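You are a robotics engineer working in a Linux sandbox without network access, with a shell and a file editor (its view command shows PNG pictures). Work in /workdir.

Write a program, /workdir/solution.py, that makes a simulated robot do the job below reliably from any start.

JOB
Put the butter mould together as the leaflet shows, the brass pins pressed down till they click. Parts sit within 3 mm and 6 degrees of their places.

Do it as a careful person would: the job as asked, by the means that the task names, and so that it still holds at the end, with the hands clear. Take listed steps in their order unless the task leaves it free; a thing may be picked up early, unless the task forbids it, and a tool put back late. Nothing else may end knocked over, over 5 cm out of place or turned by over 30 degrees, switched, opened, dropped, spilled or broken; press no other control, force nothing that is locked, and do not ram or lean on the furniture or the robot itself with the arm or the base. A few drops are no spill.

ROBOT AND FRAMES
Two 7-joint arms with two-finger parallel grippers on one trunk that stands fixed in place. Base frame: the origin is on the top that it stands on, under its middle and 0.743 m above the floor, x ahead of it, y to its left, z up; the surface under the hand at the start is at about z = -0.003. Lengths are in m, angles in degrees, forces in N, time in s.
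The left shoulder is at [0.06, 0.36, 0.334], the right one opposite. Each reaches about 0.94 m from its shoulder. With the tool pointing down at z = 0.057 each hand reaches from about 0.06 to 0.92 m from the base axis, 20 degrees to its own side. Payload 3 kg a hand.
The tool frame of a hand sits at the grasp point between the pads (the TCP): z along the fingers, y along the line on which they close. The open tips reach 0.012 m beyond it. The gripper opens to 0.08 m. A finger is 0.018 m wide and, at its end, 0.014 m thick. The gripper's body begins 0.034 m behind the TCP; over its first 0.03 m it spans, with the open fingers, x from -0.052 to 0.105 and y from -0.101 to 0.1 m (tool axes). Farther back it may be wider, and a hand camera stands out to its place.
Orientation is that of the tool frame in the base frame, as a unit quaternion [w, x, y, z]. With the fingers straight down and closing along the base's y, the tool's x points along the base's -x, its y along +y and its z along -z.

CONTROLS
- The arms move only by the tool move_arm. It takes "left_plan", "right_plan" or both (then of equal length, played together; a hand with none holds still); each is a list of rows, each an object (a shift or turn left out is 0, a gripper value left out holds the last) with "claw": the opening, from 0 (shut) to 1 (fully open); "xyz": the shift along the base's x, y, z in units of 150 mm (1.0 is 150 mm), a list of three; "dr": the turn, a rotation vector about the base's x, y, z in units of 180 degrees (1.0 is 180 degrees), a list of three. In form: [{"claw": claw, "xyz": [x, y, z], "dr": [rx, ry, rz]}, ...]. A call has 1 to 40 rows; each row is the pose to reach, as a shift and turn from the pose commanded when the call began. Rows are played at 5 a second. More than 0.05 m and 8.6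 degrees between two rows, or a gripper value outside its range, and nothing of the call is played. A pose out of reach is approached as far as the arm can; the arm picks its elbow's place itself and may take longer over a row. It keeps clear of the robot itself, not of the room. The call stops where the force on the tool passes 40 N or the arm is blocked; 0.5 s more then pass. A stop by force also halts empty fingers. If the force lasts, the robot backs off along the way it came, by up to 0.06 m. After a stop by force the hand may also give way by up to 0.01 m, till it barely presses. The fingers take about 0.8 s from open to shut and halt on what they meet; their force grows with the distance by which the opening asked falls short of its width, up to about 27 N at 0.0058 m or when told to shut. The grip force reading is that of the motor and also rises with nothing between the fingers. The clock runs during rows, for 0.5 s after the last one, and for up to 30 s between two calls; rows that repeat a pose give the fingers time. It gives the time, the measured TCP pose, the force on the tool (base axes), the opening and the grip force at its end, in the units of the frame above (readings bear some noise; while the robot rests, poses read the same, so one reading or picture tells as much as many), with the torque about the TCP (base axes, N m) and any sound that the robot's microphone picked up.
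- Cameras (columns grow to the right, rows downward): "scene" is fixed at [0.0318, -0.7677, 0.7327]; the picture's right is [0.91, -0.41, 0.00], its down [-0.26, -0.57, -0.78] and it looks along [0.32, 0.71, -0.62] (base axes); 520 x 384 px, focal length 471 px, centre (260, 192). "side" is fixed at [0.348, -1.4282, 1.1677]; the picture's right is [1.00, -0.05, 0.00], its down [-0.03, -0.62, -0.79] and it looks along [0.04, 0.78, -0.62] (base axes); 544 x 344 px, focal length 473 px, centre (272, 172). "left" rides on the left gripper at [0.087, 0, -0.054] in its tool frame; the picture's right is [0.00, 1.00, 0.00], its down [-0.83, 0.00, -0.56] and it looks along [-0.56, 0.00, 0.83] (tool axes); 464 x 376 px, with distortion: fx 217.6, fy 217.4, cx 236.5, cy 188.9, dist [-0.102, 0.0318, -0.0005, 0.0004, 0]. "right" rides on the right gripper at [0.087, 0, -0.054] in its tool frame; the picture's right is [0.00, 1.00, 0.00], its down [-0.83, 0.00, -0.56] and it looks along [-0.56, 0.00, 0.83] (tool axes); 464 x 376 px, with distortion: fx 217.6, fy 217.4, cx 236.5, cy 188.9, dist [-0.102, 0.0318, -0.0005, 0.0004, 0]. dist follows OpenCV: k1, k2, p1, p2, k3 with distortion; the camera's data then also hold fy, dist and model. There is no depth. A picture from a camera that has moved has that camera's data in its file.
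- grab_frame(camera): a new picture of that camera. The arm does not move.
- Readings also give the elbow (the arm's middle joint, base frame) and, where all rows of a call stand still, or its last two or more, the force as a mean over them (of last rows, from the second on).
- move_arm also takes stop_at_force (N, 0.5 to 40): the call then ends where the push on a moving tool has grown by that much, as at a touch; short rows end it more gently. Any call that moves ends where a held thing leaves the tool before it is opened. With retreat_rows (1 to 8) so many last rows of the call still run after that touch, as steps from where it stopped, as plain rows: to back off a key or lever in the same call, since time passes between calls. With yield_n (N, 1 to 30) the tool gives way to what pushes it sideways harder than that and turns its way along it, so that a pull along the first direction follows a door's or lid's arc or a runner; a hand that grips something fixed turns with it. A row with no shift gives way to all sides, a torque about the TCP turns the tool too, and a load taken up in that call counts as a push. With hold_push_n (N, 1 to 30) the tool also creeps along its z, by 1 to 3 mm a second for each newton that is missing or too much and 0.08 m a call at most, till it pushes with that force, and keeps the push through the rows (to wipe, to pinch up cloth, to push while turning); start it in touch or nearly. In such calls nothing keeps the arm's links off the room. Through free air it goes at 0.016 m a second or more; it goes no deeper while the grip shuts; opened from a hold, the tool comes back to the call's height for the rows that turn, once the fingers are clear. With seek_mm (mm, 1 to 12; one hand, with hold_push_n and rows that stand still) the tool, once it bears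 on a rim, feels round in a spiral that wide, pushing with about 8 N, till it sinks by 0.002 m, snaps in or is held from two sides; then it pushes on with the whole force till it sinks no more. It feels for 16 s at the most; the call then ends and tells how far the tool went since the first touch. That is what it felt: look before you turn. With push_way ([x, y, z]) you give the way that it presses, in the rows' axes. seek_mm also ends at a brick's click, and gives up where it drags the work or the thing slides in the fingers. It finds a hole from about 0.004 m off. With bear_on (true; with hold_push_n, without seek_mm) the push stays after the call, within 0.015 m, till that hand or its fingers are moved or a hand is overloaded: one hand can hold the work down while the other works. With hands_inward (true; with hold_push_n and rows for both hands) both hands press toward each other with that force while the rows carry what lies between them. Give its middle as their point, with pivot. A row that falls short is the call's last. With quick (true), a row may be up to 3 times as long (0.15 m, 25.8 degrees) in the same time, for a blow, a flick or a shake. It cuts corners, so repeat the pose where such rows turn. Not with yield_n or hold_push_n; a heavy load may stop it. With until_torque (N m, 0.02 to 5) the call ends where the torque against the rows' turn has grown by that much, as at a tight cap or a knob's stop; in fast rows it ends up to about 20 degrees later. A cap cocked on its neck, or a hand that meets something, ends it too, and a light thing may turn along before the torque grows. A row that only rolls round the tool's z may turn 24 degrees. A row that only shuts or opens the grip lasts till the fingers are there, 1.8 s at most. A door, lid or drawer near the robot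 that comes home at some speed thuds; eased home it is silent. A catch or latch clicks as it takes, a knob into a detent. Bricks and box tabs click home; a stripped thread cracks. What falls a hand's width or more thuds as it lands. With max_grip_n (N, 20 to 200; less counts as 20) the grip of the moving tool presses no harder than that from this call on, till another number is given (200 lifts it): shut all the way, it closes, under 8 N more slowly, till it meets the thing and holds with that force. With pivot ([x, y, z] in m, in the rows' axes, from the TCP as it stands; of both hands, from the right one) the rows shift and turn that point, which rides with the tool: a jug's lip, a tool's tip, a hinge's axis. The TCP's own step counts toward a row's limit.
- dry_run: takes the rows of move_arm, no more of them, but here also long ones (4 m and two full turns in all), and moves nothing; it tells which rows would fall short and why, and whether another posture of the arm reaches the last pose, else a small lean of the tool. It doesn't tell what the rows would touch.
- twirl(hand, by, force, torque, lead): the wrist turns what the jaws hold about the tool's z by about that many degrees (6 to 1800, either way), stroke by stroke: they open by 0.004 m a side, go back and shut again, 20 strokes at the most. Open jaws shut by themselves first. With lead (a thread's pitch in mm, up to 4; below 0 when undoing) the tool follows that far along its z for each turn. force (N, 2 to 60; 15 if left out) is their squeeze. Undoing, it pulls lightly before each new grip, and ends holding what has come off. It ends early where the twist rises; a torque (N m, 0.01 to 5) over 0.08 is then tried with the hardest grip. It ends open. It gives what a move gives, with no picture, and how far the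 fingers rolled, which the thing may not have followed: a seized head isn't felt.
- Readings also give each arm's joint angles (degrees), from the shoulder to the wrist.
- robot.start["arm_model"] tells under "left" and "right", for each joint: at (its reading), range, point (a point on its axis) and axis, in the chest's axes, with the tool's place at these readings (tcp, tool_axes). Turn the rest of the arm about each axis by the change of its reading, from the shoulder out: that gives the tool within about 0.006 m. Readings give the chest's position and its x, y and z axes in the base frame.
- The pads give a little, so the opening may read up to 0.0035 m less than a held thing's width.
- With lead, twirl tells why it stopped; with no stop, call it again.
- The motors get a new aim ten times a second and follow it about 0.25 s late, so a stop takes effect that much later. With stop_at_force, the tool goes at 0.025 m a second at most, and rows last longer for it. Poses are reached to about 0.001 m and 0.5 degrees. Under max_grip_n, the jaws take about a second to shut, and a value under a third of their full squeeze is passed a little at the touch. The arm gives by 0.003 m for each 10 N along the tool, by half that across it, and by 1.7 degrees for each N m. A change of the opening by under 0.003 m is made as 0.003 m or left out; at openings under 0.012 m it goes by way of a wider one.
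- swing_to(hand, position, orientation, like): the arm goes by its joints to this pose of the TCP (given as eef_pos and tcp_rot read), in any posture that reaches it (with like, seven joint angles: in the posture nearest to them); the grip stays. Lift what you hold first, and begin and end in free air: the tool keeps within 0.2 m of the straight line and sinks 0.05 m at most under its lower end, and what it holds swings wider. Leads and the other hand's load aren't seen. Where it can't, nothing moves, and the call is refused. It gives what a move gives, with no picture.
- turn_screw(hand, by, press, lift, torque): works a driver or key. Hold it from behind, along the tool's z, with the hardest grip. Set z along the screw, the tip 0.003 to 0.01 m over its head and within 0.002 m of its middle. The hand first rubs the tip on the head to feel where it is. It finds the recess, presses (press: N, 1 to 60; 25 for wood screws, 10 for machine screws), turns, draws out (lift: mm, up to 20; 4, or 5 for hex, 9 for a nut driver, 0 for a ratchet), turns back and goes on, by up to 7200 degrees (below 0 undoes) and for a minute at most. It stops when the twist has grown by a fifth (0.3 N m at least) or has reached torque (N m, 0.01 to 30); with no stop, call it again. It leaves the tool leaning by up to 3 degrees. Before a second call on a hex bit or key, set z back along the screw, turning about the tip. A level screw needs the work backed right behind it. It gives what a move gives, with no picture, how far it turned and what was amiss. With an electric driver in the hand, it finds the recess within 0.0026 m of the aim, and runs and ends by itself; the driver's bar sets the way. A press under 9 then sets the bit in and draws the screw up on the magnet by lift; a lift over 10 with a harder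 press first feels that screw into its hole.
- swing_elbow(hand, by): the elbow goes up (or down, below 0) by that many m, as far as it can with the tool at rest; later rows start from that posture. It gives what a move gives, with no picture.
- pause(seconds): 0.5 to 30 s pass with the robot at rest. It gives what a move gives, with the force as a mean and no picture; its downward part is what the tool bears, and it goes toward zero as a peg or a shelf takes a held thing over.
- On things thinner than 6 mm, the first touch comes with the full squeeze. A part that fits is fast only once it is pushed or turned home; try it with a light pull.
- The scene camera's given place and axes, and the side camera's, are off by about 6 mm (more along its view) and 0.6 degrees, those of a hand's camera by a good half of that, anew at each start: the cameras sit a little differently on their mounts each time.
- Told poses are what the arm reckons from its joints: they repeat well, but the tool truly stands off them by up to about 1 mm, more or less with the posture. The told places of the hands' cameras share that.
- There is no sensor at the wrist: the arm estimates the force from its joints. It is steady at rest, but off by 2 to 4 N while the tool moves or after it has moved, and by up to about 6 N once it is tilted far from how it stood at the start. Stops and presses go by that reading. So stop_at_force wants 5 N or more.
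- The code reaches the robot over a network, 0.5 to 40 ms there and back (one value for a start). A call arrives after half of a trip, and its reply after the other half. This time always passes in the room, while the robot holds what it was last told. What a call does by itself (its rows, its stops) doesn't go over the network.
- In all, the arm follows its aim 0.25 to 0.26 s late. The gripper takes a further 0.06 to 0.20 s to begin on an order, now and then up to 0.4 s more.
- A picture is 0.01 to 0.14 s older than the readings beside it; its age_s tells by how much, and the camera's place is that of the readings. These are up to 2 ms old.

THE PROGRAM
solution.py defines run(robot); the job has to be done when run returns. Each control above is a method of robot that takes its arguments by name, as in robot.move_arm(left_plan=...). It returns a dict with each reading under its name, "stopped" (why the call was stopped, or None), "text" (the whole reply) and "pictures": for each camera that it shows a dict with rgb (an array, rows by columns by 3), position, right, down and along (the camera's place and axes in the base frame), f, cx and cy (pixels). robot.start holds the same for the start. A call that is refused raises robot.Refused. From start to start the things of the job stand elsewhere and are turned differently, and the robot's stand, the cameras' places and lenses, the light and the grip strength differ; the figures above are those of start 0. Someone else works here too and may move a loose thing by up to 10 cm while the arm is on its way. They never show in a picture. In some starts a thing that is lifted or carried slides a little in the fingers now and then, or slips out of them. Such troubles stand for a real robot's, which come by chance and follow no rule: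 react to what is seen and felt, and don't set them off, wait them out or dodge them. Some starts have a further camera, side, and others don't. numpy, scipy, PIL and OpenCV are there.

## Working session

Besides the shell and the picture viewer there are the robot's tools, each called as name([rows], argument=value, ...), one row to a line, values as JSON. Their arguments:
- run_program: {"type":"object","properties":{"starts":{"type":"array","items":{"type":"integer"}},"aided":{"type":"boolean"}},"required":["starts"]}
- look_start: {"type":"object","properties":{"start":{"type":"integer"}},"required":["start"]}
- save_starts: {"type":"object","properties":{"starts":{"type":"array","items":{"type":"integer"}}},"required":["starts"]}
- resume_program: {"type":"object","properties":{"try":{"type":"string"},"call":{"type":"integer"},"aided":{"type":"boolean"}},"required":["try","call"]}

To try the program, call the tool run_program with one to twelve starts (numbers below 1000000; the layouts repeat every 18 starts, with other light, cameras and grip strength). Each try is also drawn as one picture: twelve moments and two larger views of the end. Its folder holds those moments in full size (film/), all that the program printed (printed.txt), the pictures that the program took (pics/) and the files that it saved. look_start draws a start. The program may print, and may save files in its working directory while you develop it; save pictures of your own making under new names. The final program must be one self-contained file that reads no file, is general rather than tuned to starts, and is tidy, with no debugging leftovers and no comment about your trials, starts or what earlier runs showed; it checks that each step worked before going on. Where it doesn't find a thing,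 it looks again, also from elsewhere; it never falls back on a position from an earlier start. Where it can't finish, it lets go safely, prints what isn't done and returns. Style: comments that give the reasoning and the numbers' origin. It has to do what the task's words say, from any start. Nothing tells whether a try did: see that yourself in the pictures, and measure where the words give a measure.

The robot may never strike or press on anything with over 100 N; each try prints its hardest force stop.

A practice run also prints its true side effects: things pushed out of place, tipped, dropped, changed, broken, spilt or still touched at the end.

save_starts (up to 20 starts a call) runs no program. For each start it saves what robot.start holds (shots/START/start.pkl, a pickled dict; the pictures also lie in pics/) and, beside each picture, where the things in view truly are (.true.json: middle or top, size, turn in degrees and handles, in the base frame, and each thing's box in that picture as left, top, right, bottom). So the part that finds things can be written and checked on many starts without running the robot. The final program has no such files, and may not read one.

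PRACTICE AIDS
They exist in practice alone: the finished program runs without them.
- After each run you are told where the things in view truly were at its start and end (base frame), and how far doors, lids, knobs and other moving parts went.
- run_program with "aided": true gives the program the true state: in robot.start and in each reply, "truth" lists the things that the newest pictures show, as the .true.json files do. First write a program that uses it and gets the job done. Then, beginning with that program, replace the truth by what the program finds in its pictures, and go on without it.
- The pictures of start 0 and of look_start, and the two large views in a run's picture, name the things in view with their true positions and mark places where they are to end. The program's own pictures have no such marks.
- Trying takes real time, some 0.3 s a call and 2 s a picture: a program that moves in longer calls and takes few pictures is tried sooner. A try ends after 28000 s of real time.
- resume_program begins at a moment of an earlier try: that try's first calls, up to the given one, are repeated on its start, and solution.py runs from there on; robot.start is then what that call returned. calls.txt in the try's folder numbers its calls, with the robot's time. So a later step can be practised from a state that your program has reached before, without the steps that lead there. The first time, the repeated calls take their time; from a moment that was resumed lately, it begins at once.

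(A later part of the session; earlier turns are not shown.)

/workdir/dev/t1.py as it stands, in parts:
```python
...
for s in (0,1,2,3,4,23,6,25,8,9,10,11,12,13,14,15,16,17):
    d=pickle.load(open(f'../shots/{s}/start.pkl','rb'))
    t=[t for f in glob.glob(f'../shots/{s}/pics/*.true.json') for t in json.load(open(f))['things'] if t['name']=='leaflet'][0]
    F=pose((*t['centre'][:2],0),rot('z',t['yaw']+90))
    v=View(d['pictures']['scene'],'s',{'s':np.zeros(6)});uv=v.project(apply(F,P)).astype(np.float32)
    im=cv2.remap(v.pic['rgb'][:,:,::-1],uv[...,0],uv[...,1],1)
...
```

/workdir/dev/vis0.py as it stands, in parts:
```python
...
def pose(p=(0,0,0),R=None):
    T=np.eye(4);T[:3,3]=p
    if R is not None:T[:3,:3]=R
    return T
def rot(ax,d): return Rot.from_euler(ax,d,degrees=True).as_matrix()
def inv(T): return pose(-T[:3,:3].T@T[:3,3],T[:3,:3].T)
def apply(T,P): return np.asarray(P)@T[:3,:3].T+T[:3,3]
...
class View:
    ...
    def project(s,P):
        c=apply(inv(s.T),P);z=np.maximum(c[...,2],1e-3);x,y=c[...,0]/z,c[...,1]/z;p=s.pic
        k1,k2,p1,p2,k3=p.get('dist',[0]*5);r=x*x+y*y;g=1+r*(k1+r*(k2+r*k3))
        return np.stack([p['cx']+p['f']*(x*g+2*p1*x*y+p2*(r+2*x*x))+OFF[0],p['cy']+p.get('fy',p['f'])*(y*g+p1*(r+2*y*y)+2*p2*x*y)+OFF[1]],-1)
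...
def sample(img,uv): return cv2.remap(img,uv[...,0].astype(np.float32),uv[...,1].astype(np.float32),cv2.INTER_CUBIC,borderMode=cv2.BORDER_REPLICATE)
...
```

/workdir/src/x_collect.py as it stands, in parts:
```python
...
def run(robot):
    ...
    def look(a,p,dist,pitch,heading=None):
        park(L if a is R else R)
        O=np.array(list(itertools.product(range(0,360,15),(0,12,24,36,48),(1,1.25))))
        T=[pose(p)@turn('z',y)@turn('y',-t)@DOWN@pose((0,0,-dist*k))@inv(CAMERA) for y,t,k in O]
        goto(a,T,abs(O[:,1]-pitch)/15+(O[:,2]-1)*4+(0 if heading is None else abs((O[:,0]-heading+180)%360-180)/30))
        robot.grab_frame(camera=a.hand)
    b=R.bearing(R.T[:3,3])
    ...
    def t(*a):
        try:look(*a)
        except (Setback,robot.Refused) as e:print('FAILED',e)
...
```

run_program(starts=[1,3,6,25], aided=true)

```text
start 1: the program ran to its end; ended at 24 s after 17 calls; force stops 0; side effects: none; picture: runs/009_start1/film.png
truly, at the start (base frame, m): butter mould base middle [0.272, -0.162, 0.009], turned 34.0 degrees; carved print block middle [0.485, -0.529, 0.009], turned -115.0 degrees; grooved side middle [0.242, 0.054, 0.038], turned 32.0 degrees; end piece middle [0.184, 0.24, 0.042], turned -69.0 degrees; wooden yoke middle [0.489, -0.399, 0.016], turned -17.0 degrees; grooved side middle [0.277, -0.002, 0.038], turned 32.0 degrees; end piece middle [0.204, 0.188, 0.042], turned -69.0 degrees; wooden yoke middle [0.444, -0.118, 0.016], turned 27.0 degrees; butter presser middle [0.447, -0.267, 0.038], turned 57.0 degrees; brass pin middle [0.268, 0.272, 0.057], turned -69.0 degrees; brass pin middle [0.288, 0.22, 0.057], turned -69.0 degrees; leaflet middle [0.582, -0.016, 0.131], turned -58.0 degrees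; long drainer middle [0.26, 0.026, 0.008], turned -58.0 degrees; short drainer middle [0.231, 0.228, 0.013], turned -69.0 degrees
truly, at the end (base frame, m): butter mould base middle [0.272, -0.162, 0.009], turned 34.0 degrees; carved print block middle [0.485, -0.529, 0.009], turned -115.0 degrees; grooved side middle [0.242, 0.054, 0.038], turned 32.0 degrees; end piece middle [0.184, 0.24, 0.042], turned -69.0 degrees; wooden yoke middle [0.489, -0.399, 0.016], turned -17.0 degrees; grooved side middle [0.277, -0.002, 0.038], turned 32.0 degrees; end piece middle [0.204, 0.188, 0.042], turned -69.0 degrees; wooden yoke middle [0.444, -0.118, 0.016], turned 27.0 degrees; butter presser middle [0.447, -0.267, 0.038], turned 57.0 degrees; brass pin middle [0.268, 0.272, 0.057], turned -69.0 degrees; brass pin middle [0.288, 0.22, 0.057], turned -69.0 degrees; long drainer middle [0.26, 0.026, 0.008], turned -58.0 degrees; leaflet middle [0.582, -0.016, 0.131], turned -58.0 degrees; short drainer middle [0.231, 0.228, 0.013], turned -69.0 degrees
   # 1 move l 1.7 [0.5432, 0.1355, 0.42] [ 20  -5   5 112   0  74  25] [1.1, 0.4, -1.6] 0.0799   
   # 2 move r 3.3 [0.5214, -0.3701, 0.4206] [ -2 -18   1 125   0  73  -1] [0.0, -1.1, 0.7] 0.0799   
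goto right 0.09
route right 1
   # 3 swin r 4.4 [0.4192, -0.3683, 0.4502] [ -3 -30   2 129  -1  90 -14] [0.4, -0.1, 2.3] 0.0799   
   # 4 grab r
goto right 0.23
route right 1
   # 5 swin r 6.4 [0.3304, -0.5976, 0.4498] [-48 -31   7 130  -2  89 -36] [-0.1, 0.6, -0.3] 0.0799   
   # 6 grab r
FAILED nowhere
FAILED nowhere
goto right 0.53
route right 1
   # 7 swin r 9.1 [-0.1058, -0.6456, 0.5496] [-116  -38   -3  122   -2   96    2] [-0.8, -0.9, -0.4] 0.0799   
goto left 4.11
route left 2
   # 8 swin l 12.2 [0.4426, 0.0382, 0.3] [ 37  -6   3 131   0  55 -65] [0.6, -0.6, -1.1] 0.0799   
   # 9 swin l 14.9 [0.3242, 0.1083, 0.2474] [  60  -19  -19  150    0   61 -153] [0.9, -1.3, -0.8] 0.0799   
   # 10 grab l
goto left 0.36
route left 1
   # 11 swin l 16.7 [0.245, -0.0614, 0.3252] [  60  -25    5  157  -31   18 -132] [0.7, -1.1, -1.9] 0.0799   
   # 12 grab l
goto left 0.58
route left 2
   # 13 swin l 18.3 [0.3098, -0.0728, 0.2995] [  39  -16   20  152  -30   12 -132] [0.2, -1.6, -1.2] 0.0799   
   # 14 swin l 20.8 [0.2964, -0.1377, 0.1763] [ 51  15  16 123 -19  47 -55] [0.1, -1.8, -0.6] 0.0799   
   # 15 grab l
goto left 1.49
route left 1
   # 16 swin l 24.1 [0.2752, -0.1615, 0.1791] [ 52  20  12 116  19  57  51] [-0.2, -1.3, -1.6] 0.0799   
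   # 17 grab l
FAILED nowhere
FAILED nowhere
cpu 1

start 3: the program ran to its end; ended at 43 s after 28 calls; force stops 0; side effects: none; picture: runs/009_start3/film.png
truly, at the start (base frame, m): butter mould base middle [0.275, 0.206, 0.001], turned -63.0 degrees; carved print block middle [0.389, -0.039, 0.001], turned 164.0 degrees; grooved side middle [0.379, 0.454, 0.03], turned -8.0 degrees; end piece middle [0.475, 0.591, 0.034], turned -81.0 degrees; wooden yoke middle [0.312, -0.152, 0.008], turned -107.0 degrees; grooved side middle [0.369, 0.388, 0.03], turned -8.0 degrees; end piece middle [0.483, 0.536, 0.034], turned -81.0 degrees; wooden yoke middle [0.427, 0.071, 0.008], turned -37.0 degrees; butter presser middle [0.473, 0.231, 0.03], turned -137.0 degrees; brass pin middle [0.563, 0.605, 0.049], turned -81.0 degrees; brass pin middle [0.572, 0.55, 0.049], turned -81.0 degrees; leaflet middle [0.68, 0.162, 0.123], turned -97.0 degrees; short drainer middle [0.518, 0.57, 0.005], turned -81.0 degrees; long drainer middle [0.374, 0.421, 0.0], turned -98.0 degrees
truly, at the end (base frame, m): butter mould base middle [0.275, 0.206, 0.001], turned -63.0 degrees; carved print block middle [0.389, -0.039, 0.001], turned 164.0 degrees; grooved side middle [0.379, 0.454, 0.03], turned -8.0 degrees; end piece middle [0.475, 0.591, 0.034], turned -81.0 degrees; wooden yoke middle [0.312, -0.152, 0.008], turned -107.0 degrees; grooved side middle [0.369, 0.388, 0.03], turned -8.0 degrees; end piece middle [0.483, 0.536, 0.034], turned -81.0 degrees; wooden yoke middle [0.427, 0.071, 0.008], turned -37.0 degrees; butter presser middle [0.473, 0.231, 0.03], turned -137.0 degrees; brass pin middle [0.563, 0.605, 0.049], turned -81.0 degrees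; brass pin middle [0.572, 0.55, 0.049], turned -81.0 degrees; long drainer middle [0.374, 0.421, 0.0], turned -98.0 degrees; leaflet middle [0.68, 0.162, 0.123], turned -97.0 degrees
   # 1 move l 1.3 [0.3782, 0.5789, 0.4196] [-34 -31   0 136   0  75 -34] [0.4, -1.3, 0.1] 0.0801   
   # 2 move r 2.4 [0.5566, 0.0581, 0.4204] [36 16  5 84 -2 80 41] [-1.0, 0.6, -0.1] 0.0801   
goto right 0.26
route right 1
   # 3 swin r 4.5 [0.3351, -0.1286, 0.4501] [ 37 -30   4 129  -1  90 -15] [-1.1, 0.4, 2.1] 0.0801   
   # 4 grab r
goto right 0.22
route right 1
   # 5 swin r 6.3 [0.4201, -0.3596, 0.4499] [ -4 -31   6 130  -3  89 -34] [-0.5, -0.3, 1.4] 0.0801   
   # 6 grab r
goto left 0.37
route left 1
   # 7 swin l 9.3 [-0.1053, 0.6455, 0.5502] [-116  -38   -2  122   -1   96    2] [0.9, 0.0, 0.2] 0.0801   
goto right 0.16
route right 1
   # 8 swin r 10.8 [0.3624, -0.2274, 0.3173] [ 19 -14   6 135  -2  94  -5] [0.0, 0.4, 1.5] 0.0801   
   # 9 grab r
goto right 0.29
route right 1
   # 10 swin r 13.4 [0.3904, 0.1347, 0.3163] [ 55  34   3  70  -3 110  -2] [0.3, -1.5, 1.4] 0.0801   
   # 11 grab r
goto right 0.33
route right 2
   # 12 swin r 16.2 [0.5306, -0.1883, 0.5791] [25 -7 -5 90  0 97  0] [0.2, -0.5, 0.1] 0.0801   
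   # 13 swin r 18.0 [0.3697, -0.4724, 0.5502] [-20 -38   0 122   0  96   0] [-0.9, -0.3, 0.5] 0.0801   
goto left 0.36
route left 1
   # 14 swin l 21.6 [0.4591, 0.6249, 0.3168] [-45  11   9 105   4  98  10] [0.2, -1.8, 0.1] 0.0801   
   # 15 grab l
goto left 0.25
route left 1
   # 16 swin l 24.4 [0.4339, 0.2874, 0.3169] [  0  -6  12 126  -1  94  -3] [2.7, 2.3, 0.6] 0.0801   
   # 17 grab l
goto left 2.24
route left 1
   # 18 swin l 26.8 [0.264, 0.1667, 0.1666] [ 61 -14  -4 162 -30  61 -27] [-0.5, 0.3, 1.2] 0.0801   
   # 19 grab l
goto left 2.42
route left 1
   # 20 swin l 29.2 [0.3101, 0.2267, 0.1667] [  0 -14  15 160  31  63  23] [1.5, -1.1, -1.6] 0.0801   
   # 21 grab l
goto left 0.52
route left 2
   # 22 swin l 31.8 [0.24, 0.6723, 0.4199] [-60 -36   0 140   0  76   0] [1.2, -1.1, 0.7] 0.0801   
   # 23 swin l 34.1 [-0.1048, 0.646, 0.5501] [-116  -38   -3  122   -1   96    2] [-1.1, -1.2, -0.4] 0.0801   
goto right 1.85
route right 2
   # 24 swin r 36.5 [0.5593, -0.36, 0.4198] [ -1 -11   1 118   0  73   0] [-1.0, -1.2, 0.9] 0.0801   
   # 25 swin r 39.6 [0.2777, 0.2055, 0.1716] [ 42  26  24 111  15  50  69] [-0.2, -0.1, 0.6] 0.0801   
   # 26 grab r
goto right 0.83
route right 1
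   # 27 swin r 43.2 [0.2996, 0.181, 0.1686] [ 53  22  16 114 -20  50 -53] [-1.5, -0.2, -0.1] 0.0801   
   # 28 grab r
cpu 1

start 6: the program ran to its end; ended at 23 s after 15 calls; force stops 0; side effects: none; picture: runs/009_start6/film.png
truly, at the start (base frame, m): butter mould base middle [0.233, -0.232, 0.004], turned 7.0 degrees; carved print block middle [0.283, -0.395, 0.003], turned -165.0 degrees; grooved side middle [0.353, 0.048, 0.033], turned -3.0 degrees; end piece middle [0.181, 0.18, 0.037], turned -83.0 degrees; wooden yoke middle [0.481, -0.243, 0.011], turned 136.0 degrees; grooved side middle [0.35, -0.018, 0.033], turned -3.0 degrees; end piece middle [0.188, 0.125, 0.037], turned -83.0 degrees; wooden yoke middle [0.404, -0.485, 0.011], turned 95.0 degrees; butter presser middle [0.398, -0.11, 0.033], turned 20.0 degrees; brass pin middle [0.27, 0.191, 0.051], turned -83.0 degrees; brass pin middle [0.277, 0.136, 0.051], turned -83.0 degrees; long drainer middle [0.351, 0.015, 0.003], turned -93.0 degrees; leaflet middle [0.64, -0.189, 0.125], turned -77.0 degrees; short drainer middle [0.224, 0.157, 0.008], turned -83.0 degrees
truly, at the end (base frame, m): butter mould base middle [0.233, -0.232, 0.004], turned 7.0 degrees; carved print block middle [0.283, -0.395, 0.003], turned -165.0 degrees; grooved side middle [0.353, 0.048, 0.033], turned -3.0 degrees; end piece middle [0.181, 0.18, 0.037], turned -83.0 degrees; wooden yoke middle [0.481, -0.243, 0.011], turned 136.0 degrees; grooved side middle [0.35, -0.018, 0.033], turned -3.0 degrees; end piece middle [0.188, 0.125, 0.037], turned -83.0 degrees; wooden yoke middle [0.404, -0.485, 0.011], turned 95.0 degrees; butter presser middle [0.398, -0.11, 0.033],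 turned 20.0 degrees; brass pin middle [0.27, 0.191, 0.051], turned -83.0 degrees; brass pin middle [0.277, 0.136, 0.051], turned -83.0 degrees; long drainer middle [0.351, 0.015, 0.003], turned -93.0 degrees; leaflet middle [0.64, -0.189, 0.125], turned -77.0 degrees; short drainer middle [0.224, 0.157, 0.008], turned -83.0 degrees
   # 1 move l 1.5 [0.5512, 0.0988, 0.4205] [ 22  -1   6 107   0  74  28] [-1.8, -1.6, -1.4] 0.08   
   # 2 move r 2.6 [0.5106, -0.4234, 0.4209] [ -8 -19   0 126   0  73  -8] [1.0, 1.1, -1.0] 0.08   
goto right 0.09
route right 1
   # 3 swin r 3.8 [0.416, -0.4101, 0.4497] [-10 -30   3 129  -1  90 -15] [2.1, 0.7, -0.9] 0.08   
   # 4 grab r
goto right 0.23
route right 1
   # 5 swin r 5.9 [0.3006, -0.6279, 0.4496] [-55 -31   8 130  -2  89 -35] [0.7, 1.2, -0.3] 0.08   
   # 6 grab r
FAILED nowhere
FAILED nowhere
goto right 1.34
route right 1
   # 7 swin r 8.5 [-0.1052, -0.6457, 0.5502] [-116  -38   -2  122   -2   96    2] [1.3, -1.0, -0.5] 0.08   
goto left 3.34
route left 1
   # 8 swin l 14.3 [0.3369, -0.0044, 0.2814] [  50  -11    3  138    0   54 -188] [-1.5, -0.7, -0.6] 0.08   
   # 9 grab l
goto left 0.27
route left 1
   # 10 swin l 16.1 [0.3048, -0.1238, 0.32] [  52  -10   11  146   -2   10 -175] [-2.2, 0.1, -2.7] 0.08   
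   # 11 grab l
goto left 1.44
route left 1
   # 12 swin l 19.1 [0.2944, -0.1969, 0.1598] [ 58  22   9 116  -2  42 -82] [-1.7, -1.0, -1.1] 0.08   
   # 13 grab l
goto left 2.61
route left 1
   # 14 swin l 23.0 [0.2739, -0.2319, 0.17] [50 35 15 95 23 69 51] [-1.9, -0.6, -1.8] 0.08   
   # 15 grab l
FAILED nowhere
FAILED nowhere
cpu 1

start 25: the program ran to its end; ended at 25 s after 17 calls; force stops 0; side effects: none; picture: runs/009_start25/film.png
truly, at the start (base frame, m): butter mould base middle [0.273, -0.286, 0.003], turned 45.0 degrees; carved print block middle [0.497, -0.186, 0.003], turned -116.0 degrees; grooved side middle [0.123, -0.072, 0.032], turned 49.0 degrees; end piece middle [0.062, 0.126, 0.036], turned -24.0 degrees; wooden yoke middle [0.706, -0.274, 0.01], turned -116.0 degrees; grooved side middle [0.173, -0.115, 0.032], turned 49.0 degrees; end piece middle [0.113, 0.103, 0.036], turned -24.0 degrees; wooden yoke middle [0.618, -0.533, 0.01], turned -23.0 degrees; butter presser middle [0.407, -0.408, 0.032], turned -45.0 degrees; brass pin middle [0.099, 0.208, 0.051], turned -24.0 degrees; brass pin middle [0.15, 0.185, 0.051], turned -24.0 degrees; leaflet middle [0.574, 0.015, 0.125], turned -53.0 degrees
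truly, at the end (base frame, m): butter mould base middle [0.273, -0.286, 0.003], turned 45.0 degrees; carved print block middle [0.497, -0.186, 0.003], turned -116.0 degrees; grooved side middle [0.123, -0.072, 0.032], turned 49.0 degrees; end piece middle [0.062, 0.126, 0.036], turned -24.0 degrees; wooden yoke middle [0.706, -0.274, 0.01], turned -116.0 degrees; grooved side middle [0.173, -0.115, 0.032], turned 49.0 degrees; end piece middle [0.113, 0.103, 0.036], turned -24.0 degrees; wooden yoke middle [0.618, -0.533, 0.01], turned -23.0 degrees; butter presser middle [0.407, -0.408, 0.032], turned -45.0 degrees; brass pin middle [0.099, 0.208, 0.051], turned -24.0 degrees; brass pin middle [0.15, 0.185, 0.051], turned -24.0 degrees; long drainer middle [0.148, -0.093, 0.002], turned -41.0 degrees; leaflet middle [0.574, 0.015, 0.125], turned -53.0 degrees
   # 1 move l 1.9 [0.5635, -0.0698, 0.4204] [ -1  28  55  79 -23  84  53] [0.4, -0.3, -2.1] 0.08   
   # 2 move r 3.3 [0.3683, -0.4619, 0.4204] [-19 -43   0 144   0  79 -18] [0.8, 1.7, -1.0] 0.08   
goto right 0.08
route right 1
   # 3 swin r 4.4 [0.4021, -0.4732, 0.45] [-20 -30   2 129  -1  90 -14] [-1.7, 0.8, 0.1] 0.08   
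   # 4 grab r
goto right 0.23
route right 1
   # 5 swin r 6.3 [0.2491, -0.6668, 0.4496] [-61 -30   4 130  -4  89 -34] [-0.1, -0.1, 0.2] 0.08   
   # 6 grab r
FAILED nowhere
FAILED nowhere
goto right 0.26
route right 1
   # 7 swin r 8.7 [-0.1057, -0.6456, 0.5502] [-116  -38   -2  122   -2   96    2] [0.4, 0.0, -1.0] 0.08   
goto left 4.24
route left 1
   # 8 swin l 14.2 [0.3019, 0.0977, 0.2416] [  64  -20  -19  152    0   60 -149] [0.2, 0.8, -0.8] 0.08   
   # 9 grab l
goto left 0.27
route left 1
   # 10 swin l 16.2 [0.254, -0.0499, 0.3193] [  57  -26    9  161    1   11 -175] [0.2, 0.1, -2.5] 0.08   
   # 11 grab l
goto left 1.5
route left 2
   # 12 swin l 17.6 [0.3104, -0.0736, 0.2997] [  61  -15   -3  154  -18    7 -161] [0.3, 1.0, -2.5] 0.08   
   # 13 swin l 20.1 [0.3343, -0.251, 0.159] [ 61  32   5  99  -1  49 -84] [0.0, 0.5, 0.9] 0.08   
   # 14 grab l
goto left 2.48
route left 2
   # 15 swin l 22.7 [0.4435, 0.0392, 0.2999] [ 57  14 -14 104  -7  95 -18] [-1.5, 0.0, 0.3] 0.08   
   # 16 swin l 24.9 [0.3131, -0.2858, 0.169] [63 47 -3 72 32 82 49] [-2.0, 2.5, -2.0] 0.08   
   # 17 grab l
FAILED nowhere
FAILED nowhere
cpu 1
```

```bash
cd /workdir; cat > dev/show.py <<'E'
import pickle,cv2,numpy as np,sys
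# show.py out cols scale run:call,call ...
ims=[]
for a in sys.argv[4:]:
    r,_,c=a.partition(':');L=pickle.load(open(f'/workdir/runs/{r}/log.pkl','rb'))
    sel=None
    if c:
        sel=[]
        for x in c.split(','):
            lo,_,hi=x.partition('-');sel+=range(int(lo),int(hi or lo)+1)
    for i,(n,k,o) in enumerate(L):
        if n=='grab_frame' and (sel is None or i in sel):
            im=o['pictures'][k['camera']]['rgb'][:,:,::-1].copy();s=float(sys.argv[3]);im=cv2.resize(im,(int(464*s),int(376*s)),interpolation=cv2.INTER_AREA if s<1 else cv2.INTER_CUBIC)
            cv2.putText(im,f'{r} #{i} {k["camera"][0]}',(3,14),0,.45,(0,0,255),1);ims.append(im)
c=int(sys.argv[2]);ims+=[ims[0]*0]*(-len(ims)%c)
cv2.imwrite(f'/workdir/dev/{sys.argv[1]}.png',np.vstack([np.hstack(ims[i:i+c]) for i in range(0,len(ims),c)]))
E
python dev/show.py a 4 1 009_start1:4,6,10,12 009_start3:4,6,15,17 009_start6:4,6,9,11 009_start25:4,6,9,11
```

```text
(no output)
```

View /workdir/dev/a.png

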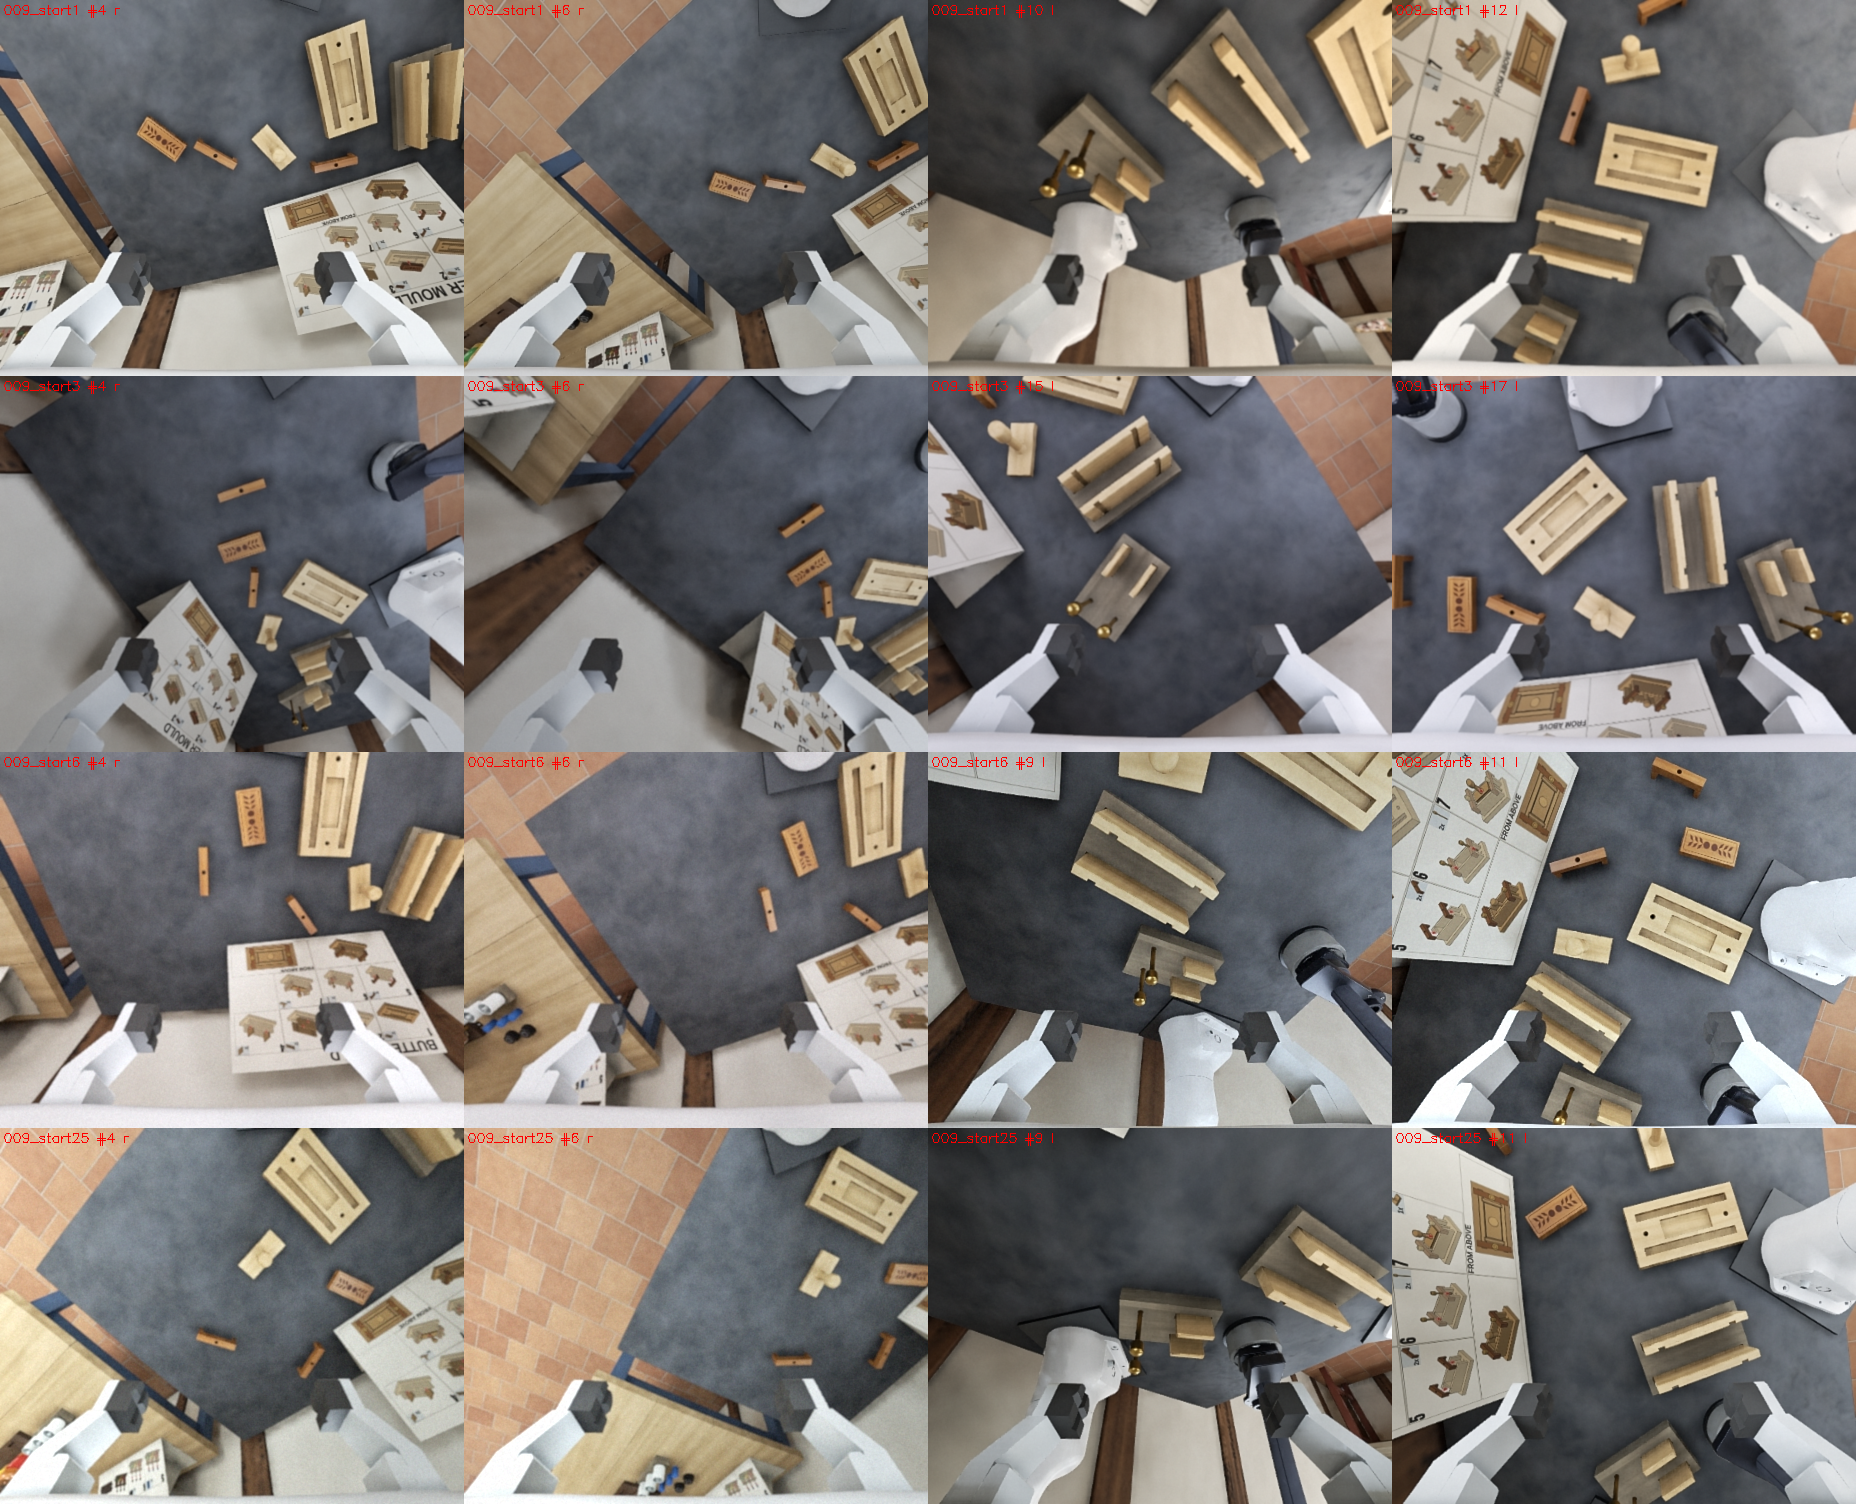

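```bash
cd /workdir; cat > /tmp/v.py <<'E'
import sys;sys.path.insert(0,'dev')
from vis0 import *
TR=pickle.load(open('dev/truth18.pkl','rb'));mounts={k:np.zeros(6) for k in('left','right','scene','side')}
def warp(v,X):
    uv=v.project(X);c=apply(inv(v.T),X);H,W=v.img.shape[:2]
    ok=(uv>0).all(-1)&(uv<(W-1,H-1)).all(-1)&(c[...,2]>.05)&(np.hypot(c[...,0],c[...,1])<1.7*c[...,2])
    return sample(v.img,np.clip(uv,-9,999)),ok,uv
out=[]
for s in(1,3,6,25):
    L=pickle.load(open(f'runs/009_start{s}/log.pkl','rb'));t=[t for t in TR[s] if t['name']=='leaflet'][0]
    F=pose([*t['centre'][:2],t['foot_top_z'][0]],rot('z',t['yaw']+90))
    vs=[View(o['pictures'][k['camera']],k['camera'],mounts) for n,k,o in L if n=='grab_frame']+[View(p,c,mounts) for c,p in L[0][2]['pictures'].items()]
    x,y=np.meshgrid(np.arange(.3,-.8,-.0025),np.arange(1.1,-1.1,-.0025),indexing='ij');X=apply(F,np.stack([x,y,0*x],-1));ims=[]
    for v in vs:
        im,ok,uv=warp(v,X)
        if v.hand in('left','right'):ok&=(uv[...,1]<250)|((abs(uv[...,0]-236)<70)&(uv[...,1]<345))
        ims.append(np.where(ok[...,None],im,np.nan))
    im=np.nan_to_num(np.nanmin(ims,0))[:,:,::-1].clip(0,255).astype(np.uint8).copy()
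    for a in(.1,.2):cv2.line(im,(0,int((.3-a)*400)),(900,int((.3-a)*400)),(0,255,0))
    for a in(.7,.8,-.7):cv2.line(im,(int((1.1-a)*400),0),(int((1.1-a)*400),900),(0,255,0))
    out.append(im)
cv2.imwrite('dev/a.png',np.vstack([np.hstack(out[:2]),np.hstack(out[2:])]))
E
python -W ignore /tmp/v.py
```

```text
(no output)
```

View /workdir/dev/a.png

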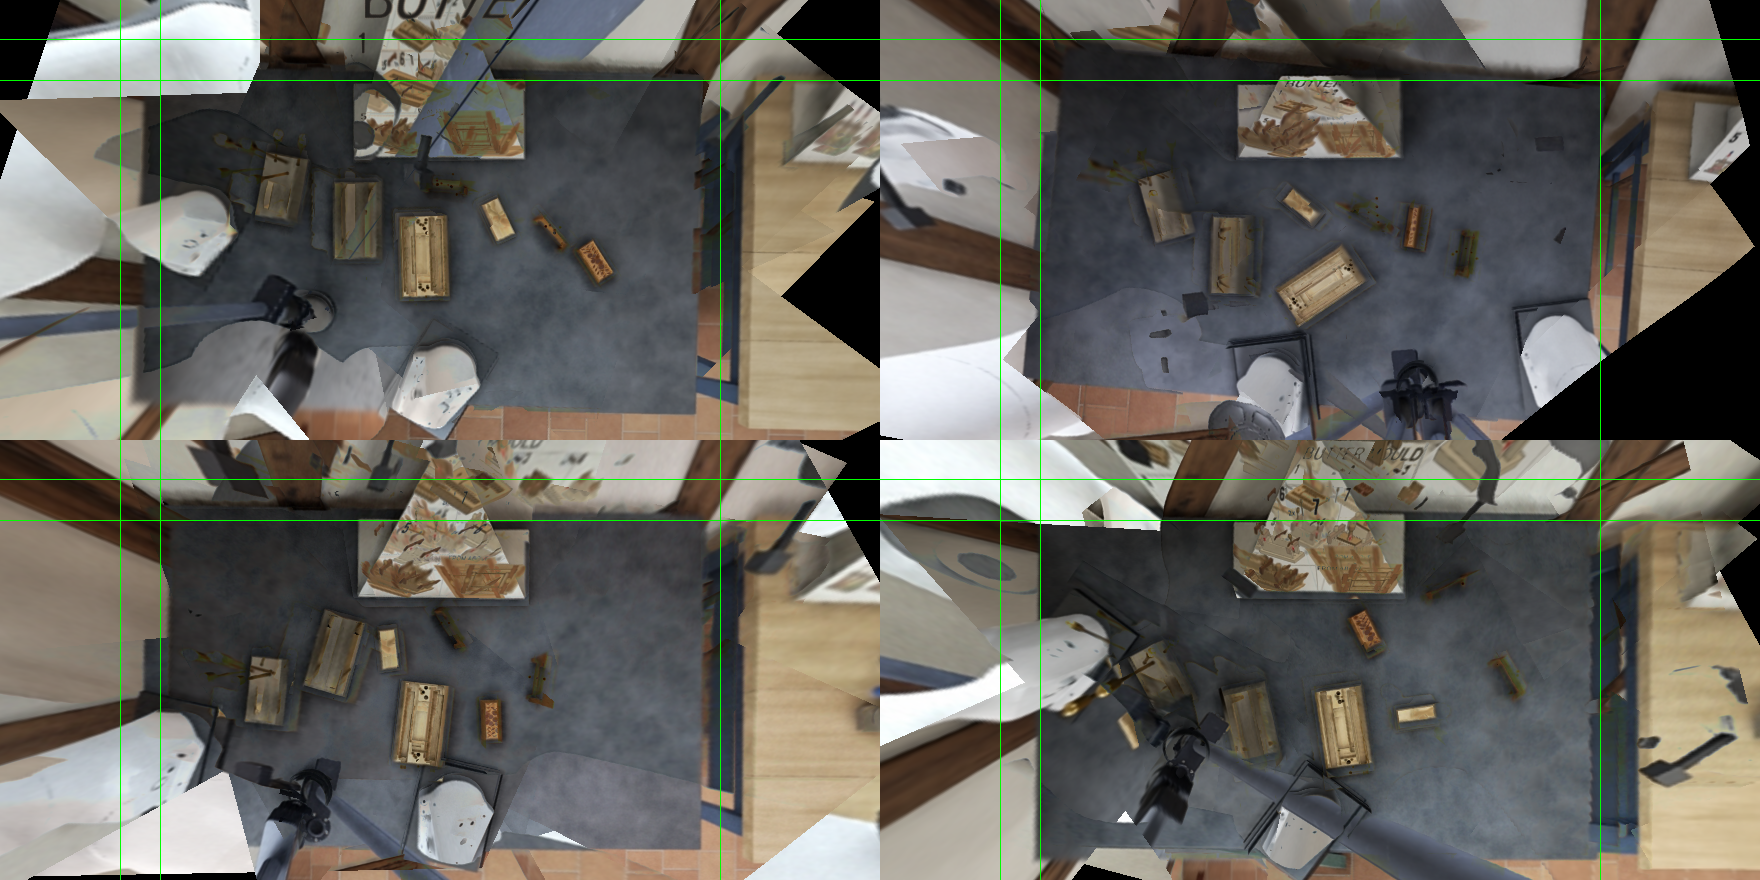

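```bash
cd /workdir; cat > /tmp/v2.py <<'E'
src=open('/tmp/v.py').read();exec(src[:src.index('out=[]')])
import glob
def getv(s):
    g=glob.glob(f'runs/009_start{s}/log.pkl')
    if g:
        L=pickle.load(open(g[0],'rb'));return [View(o['pictures'][k['camera']],k['camera'],mounts) for n,k,o in L if n=='grab_frame']+[View(p,c,mounts) for c,p in L[0][2]['pictures'].items()]
    return [View(p,c,mounts) for c,p in pickle.load(open(f'shots/{s}/start.pkl','rb'))['pictures'].items()]
out=[]
for s,i in((3,4),(9,0),(9,3),(0,3),(14,3),(15,0),(6,-1),(11,3)):
    t=[t for t in TR[s] if t['name']=='leaflet'][0];F=pose([*t['centre'][:2],t['foot_top_z'][0]],rot('z',t['yaw']+90));v=getv(s)[i]
    k=2;im=cv2.resize(v.pic['rgb'][:,:,::-1].copy(),None,fx=k,fy=k,interpolation=cv2.INTER_CUBIC)
    def line(a,b,c):
        X=apply(F,np.linspace(a,b,80));_,ok,uv=warp(v,X[None]);u=uv[0][ok[0]]
        if len(u)>1:cv2.polylines(im,[((u+.5)*k).astype(np.int32)],False,c,1)
    for y in(.7,.8,.9,1.0):line((.2,y,-.74),(-2,y,-.74),(0,255,0) if y!=.7 else (0,0,255))
    for x in(.1,.2,.3):line((x,1,-.74),(x,-2,-.74),(255,255,0))
    line((.1,.7,0),(-.7,.7,0),(255,0,255))
    out.append(cv2.resize(im,(620,470),interpolation=cv2.INTER_AREA))
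out.append(out[0]*0)
cv2.imwrite('dev/a.png',np.vstack([np.hstack(out[i:i+3]) for i in(0,3,6)]))
E
python -W ignore /tmp/v2.py
```

```text
(no output)
```

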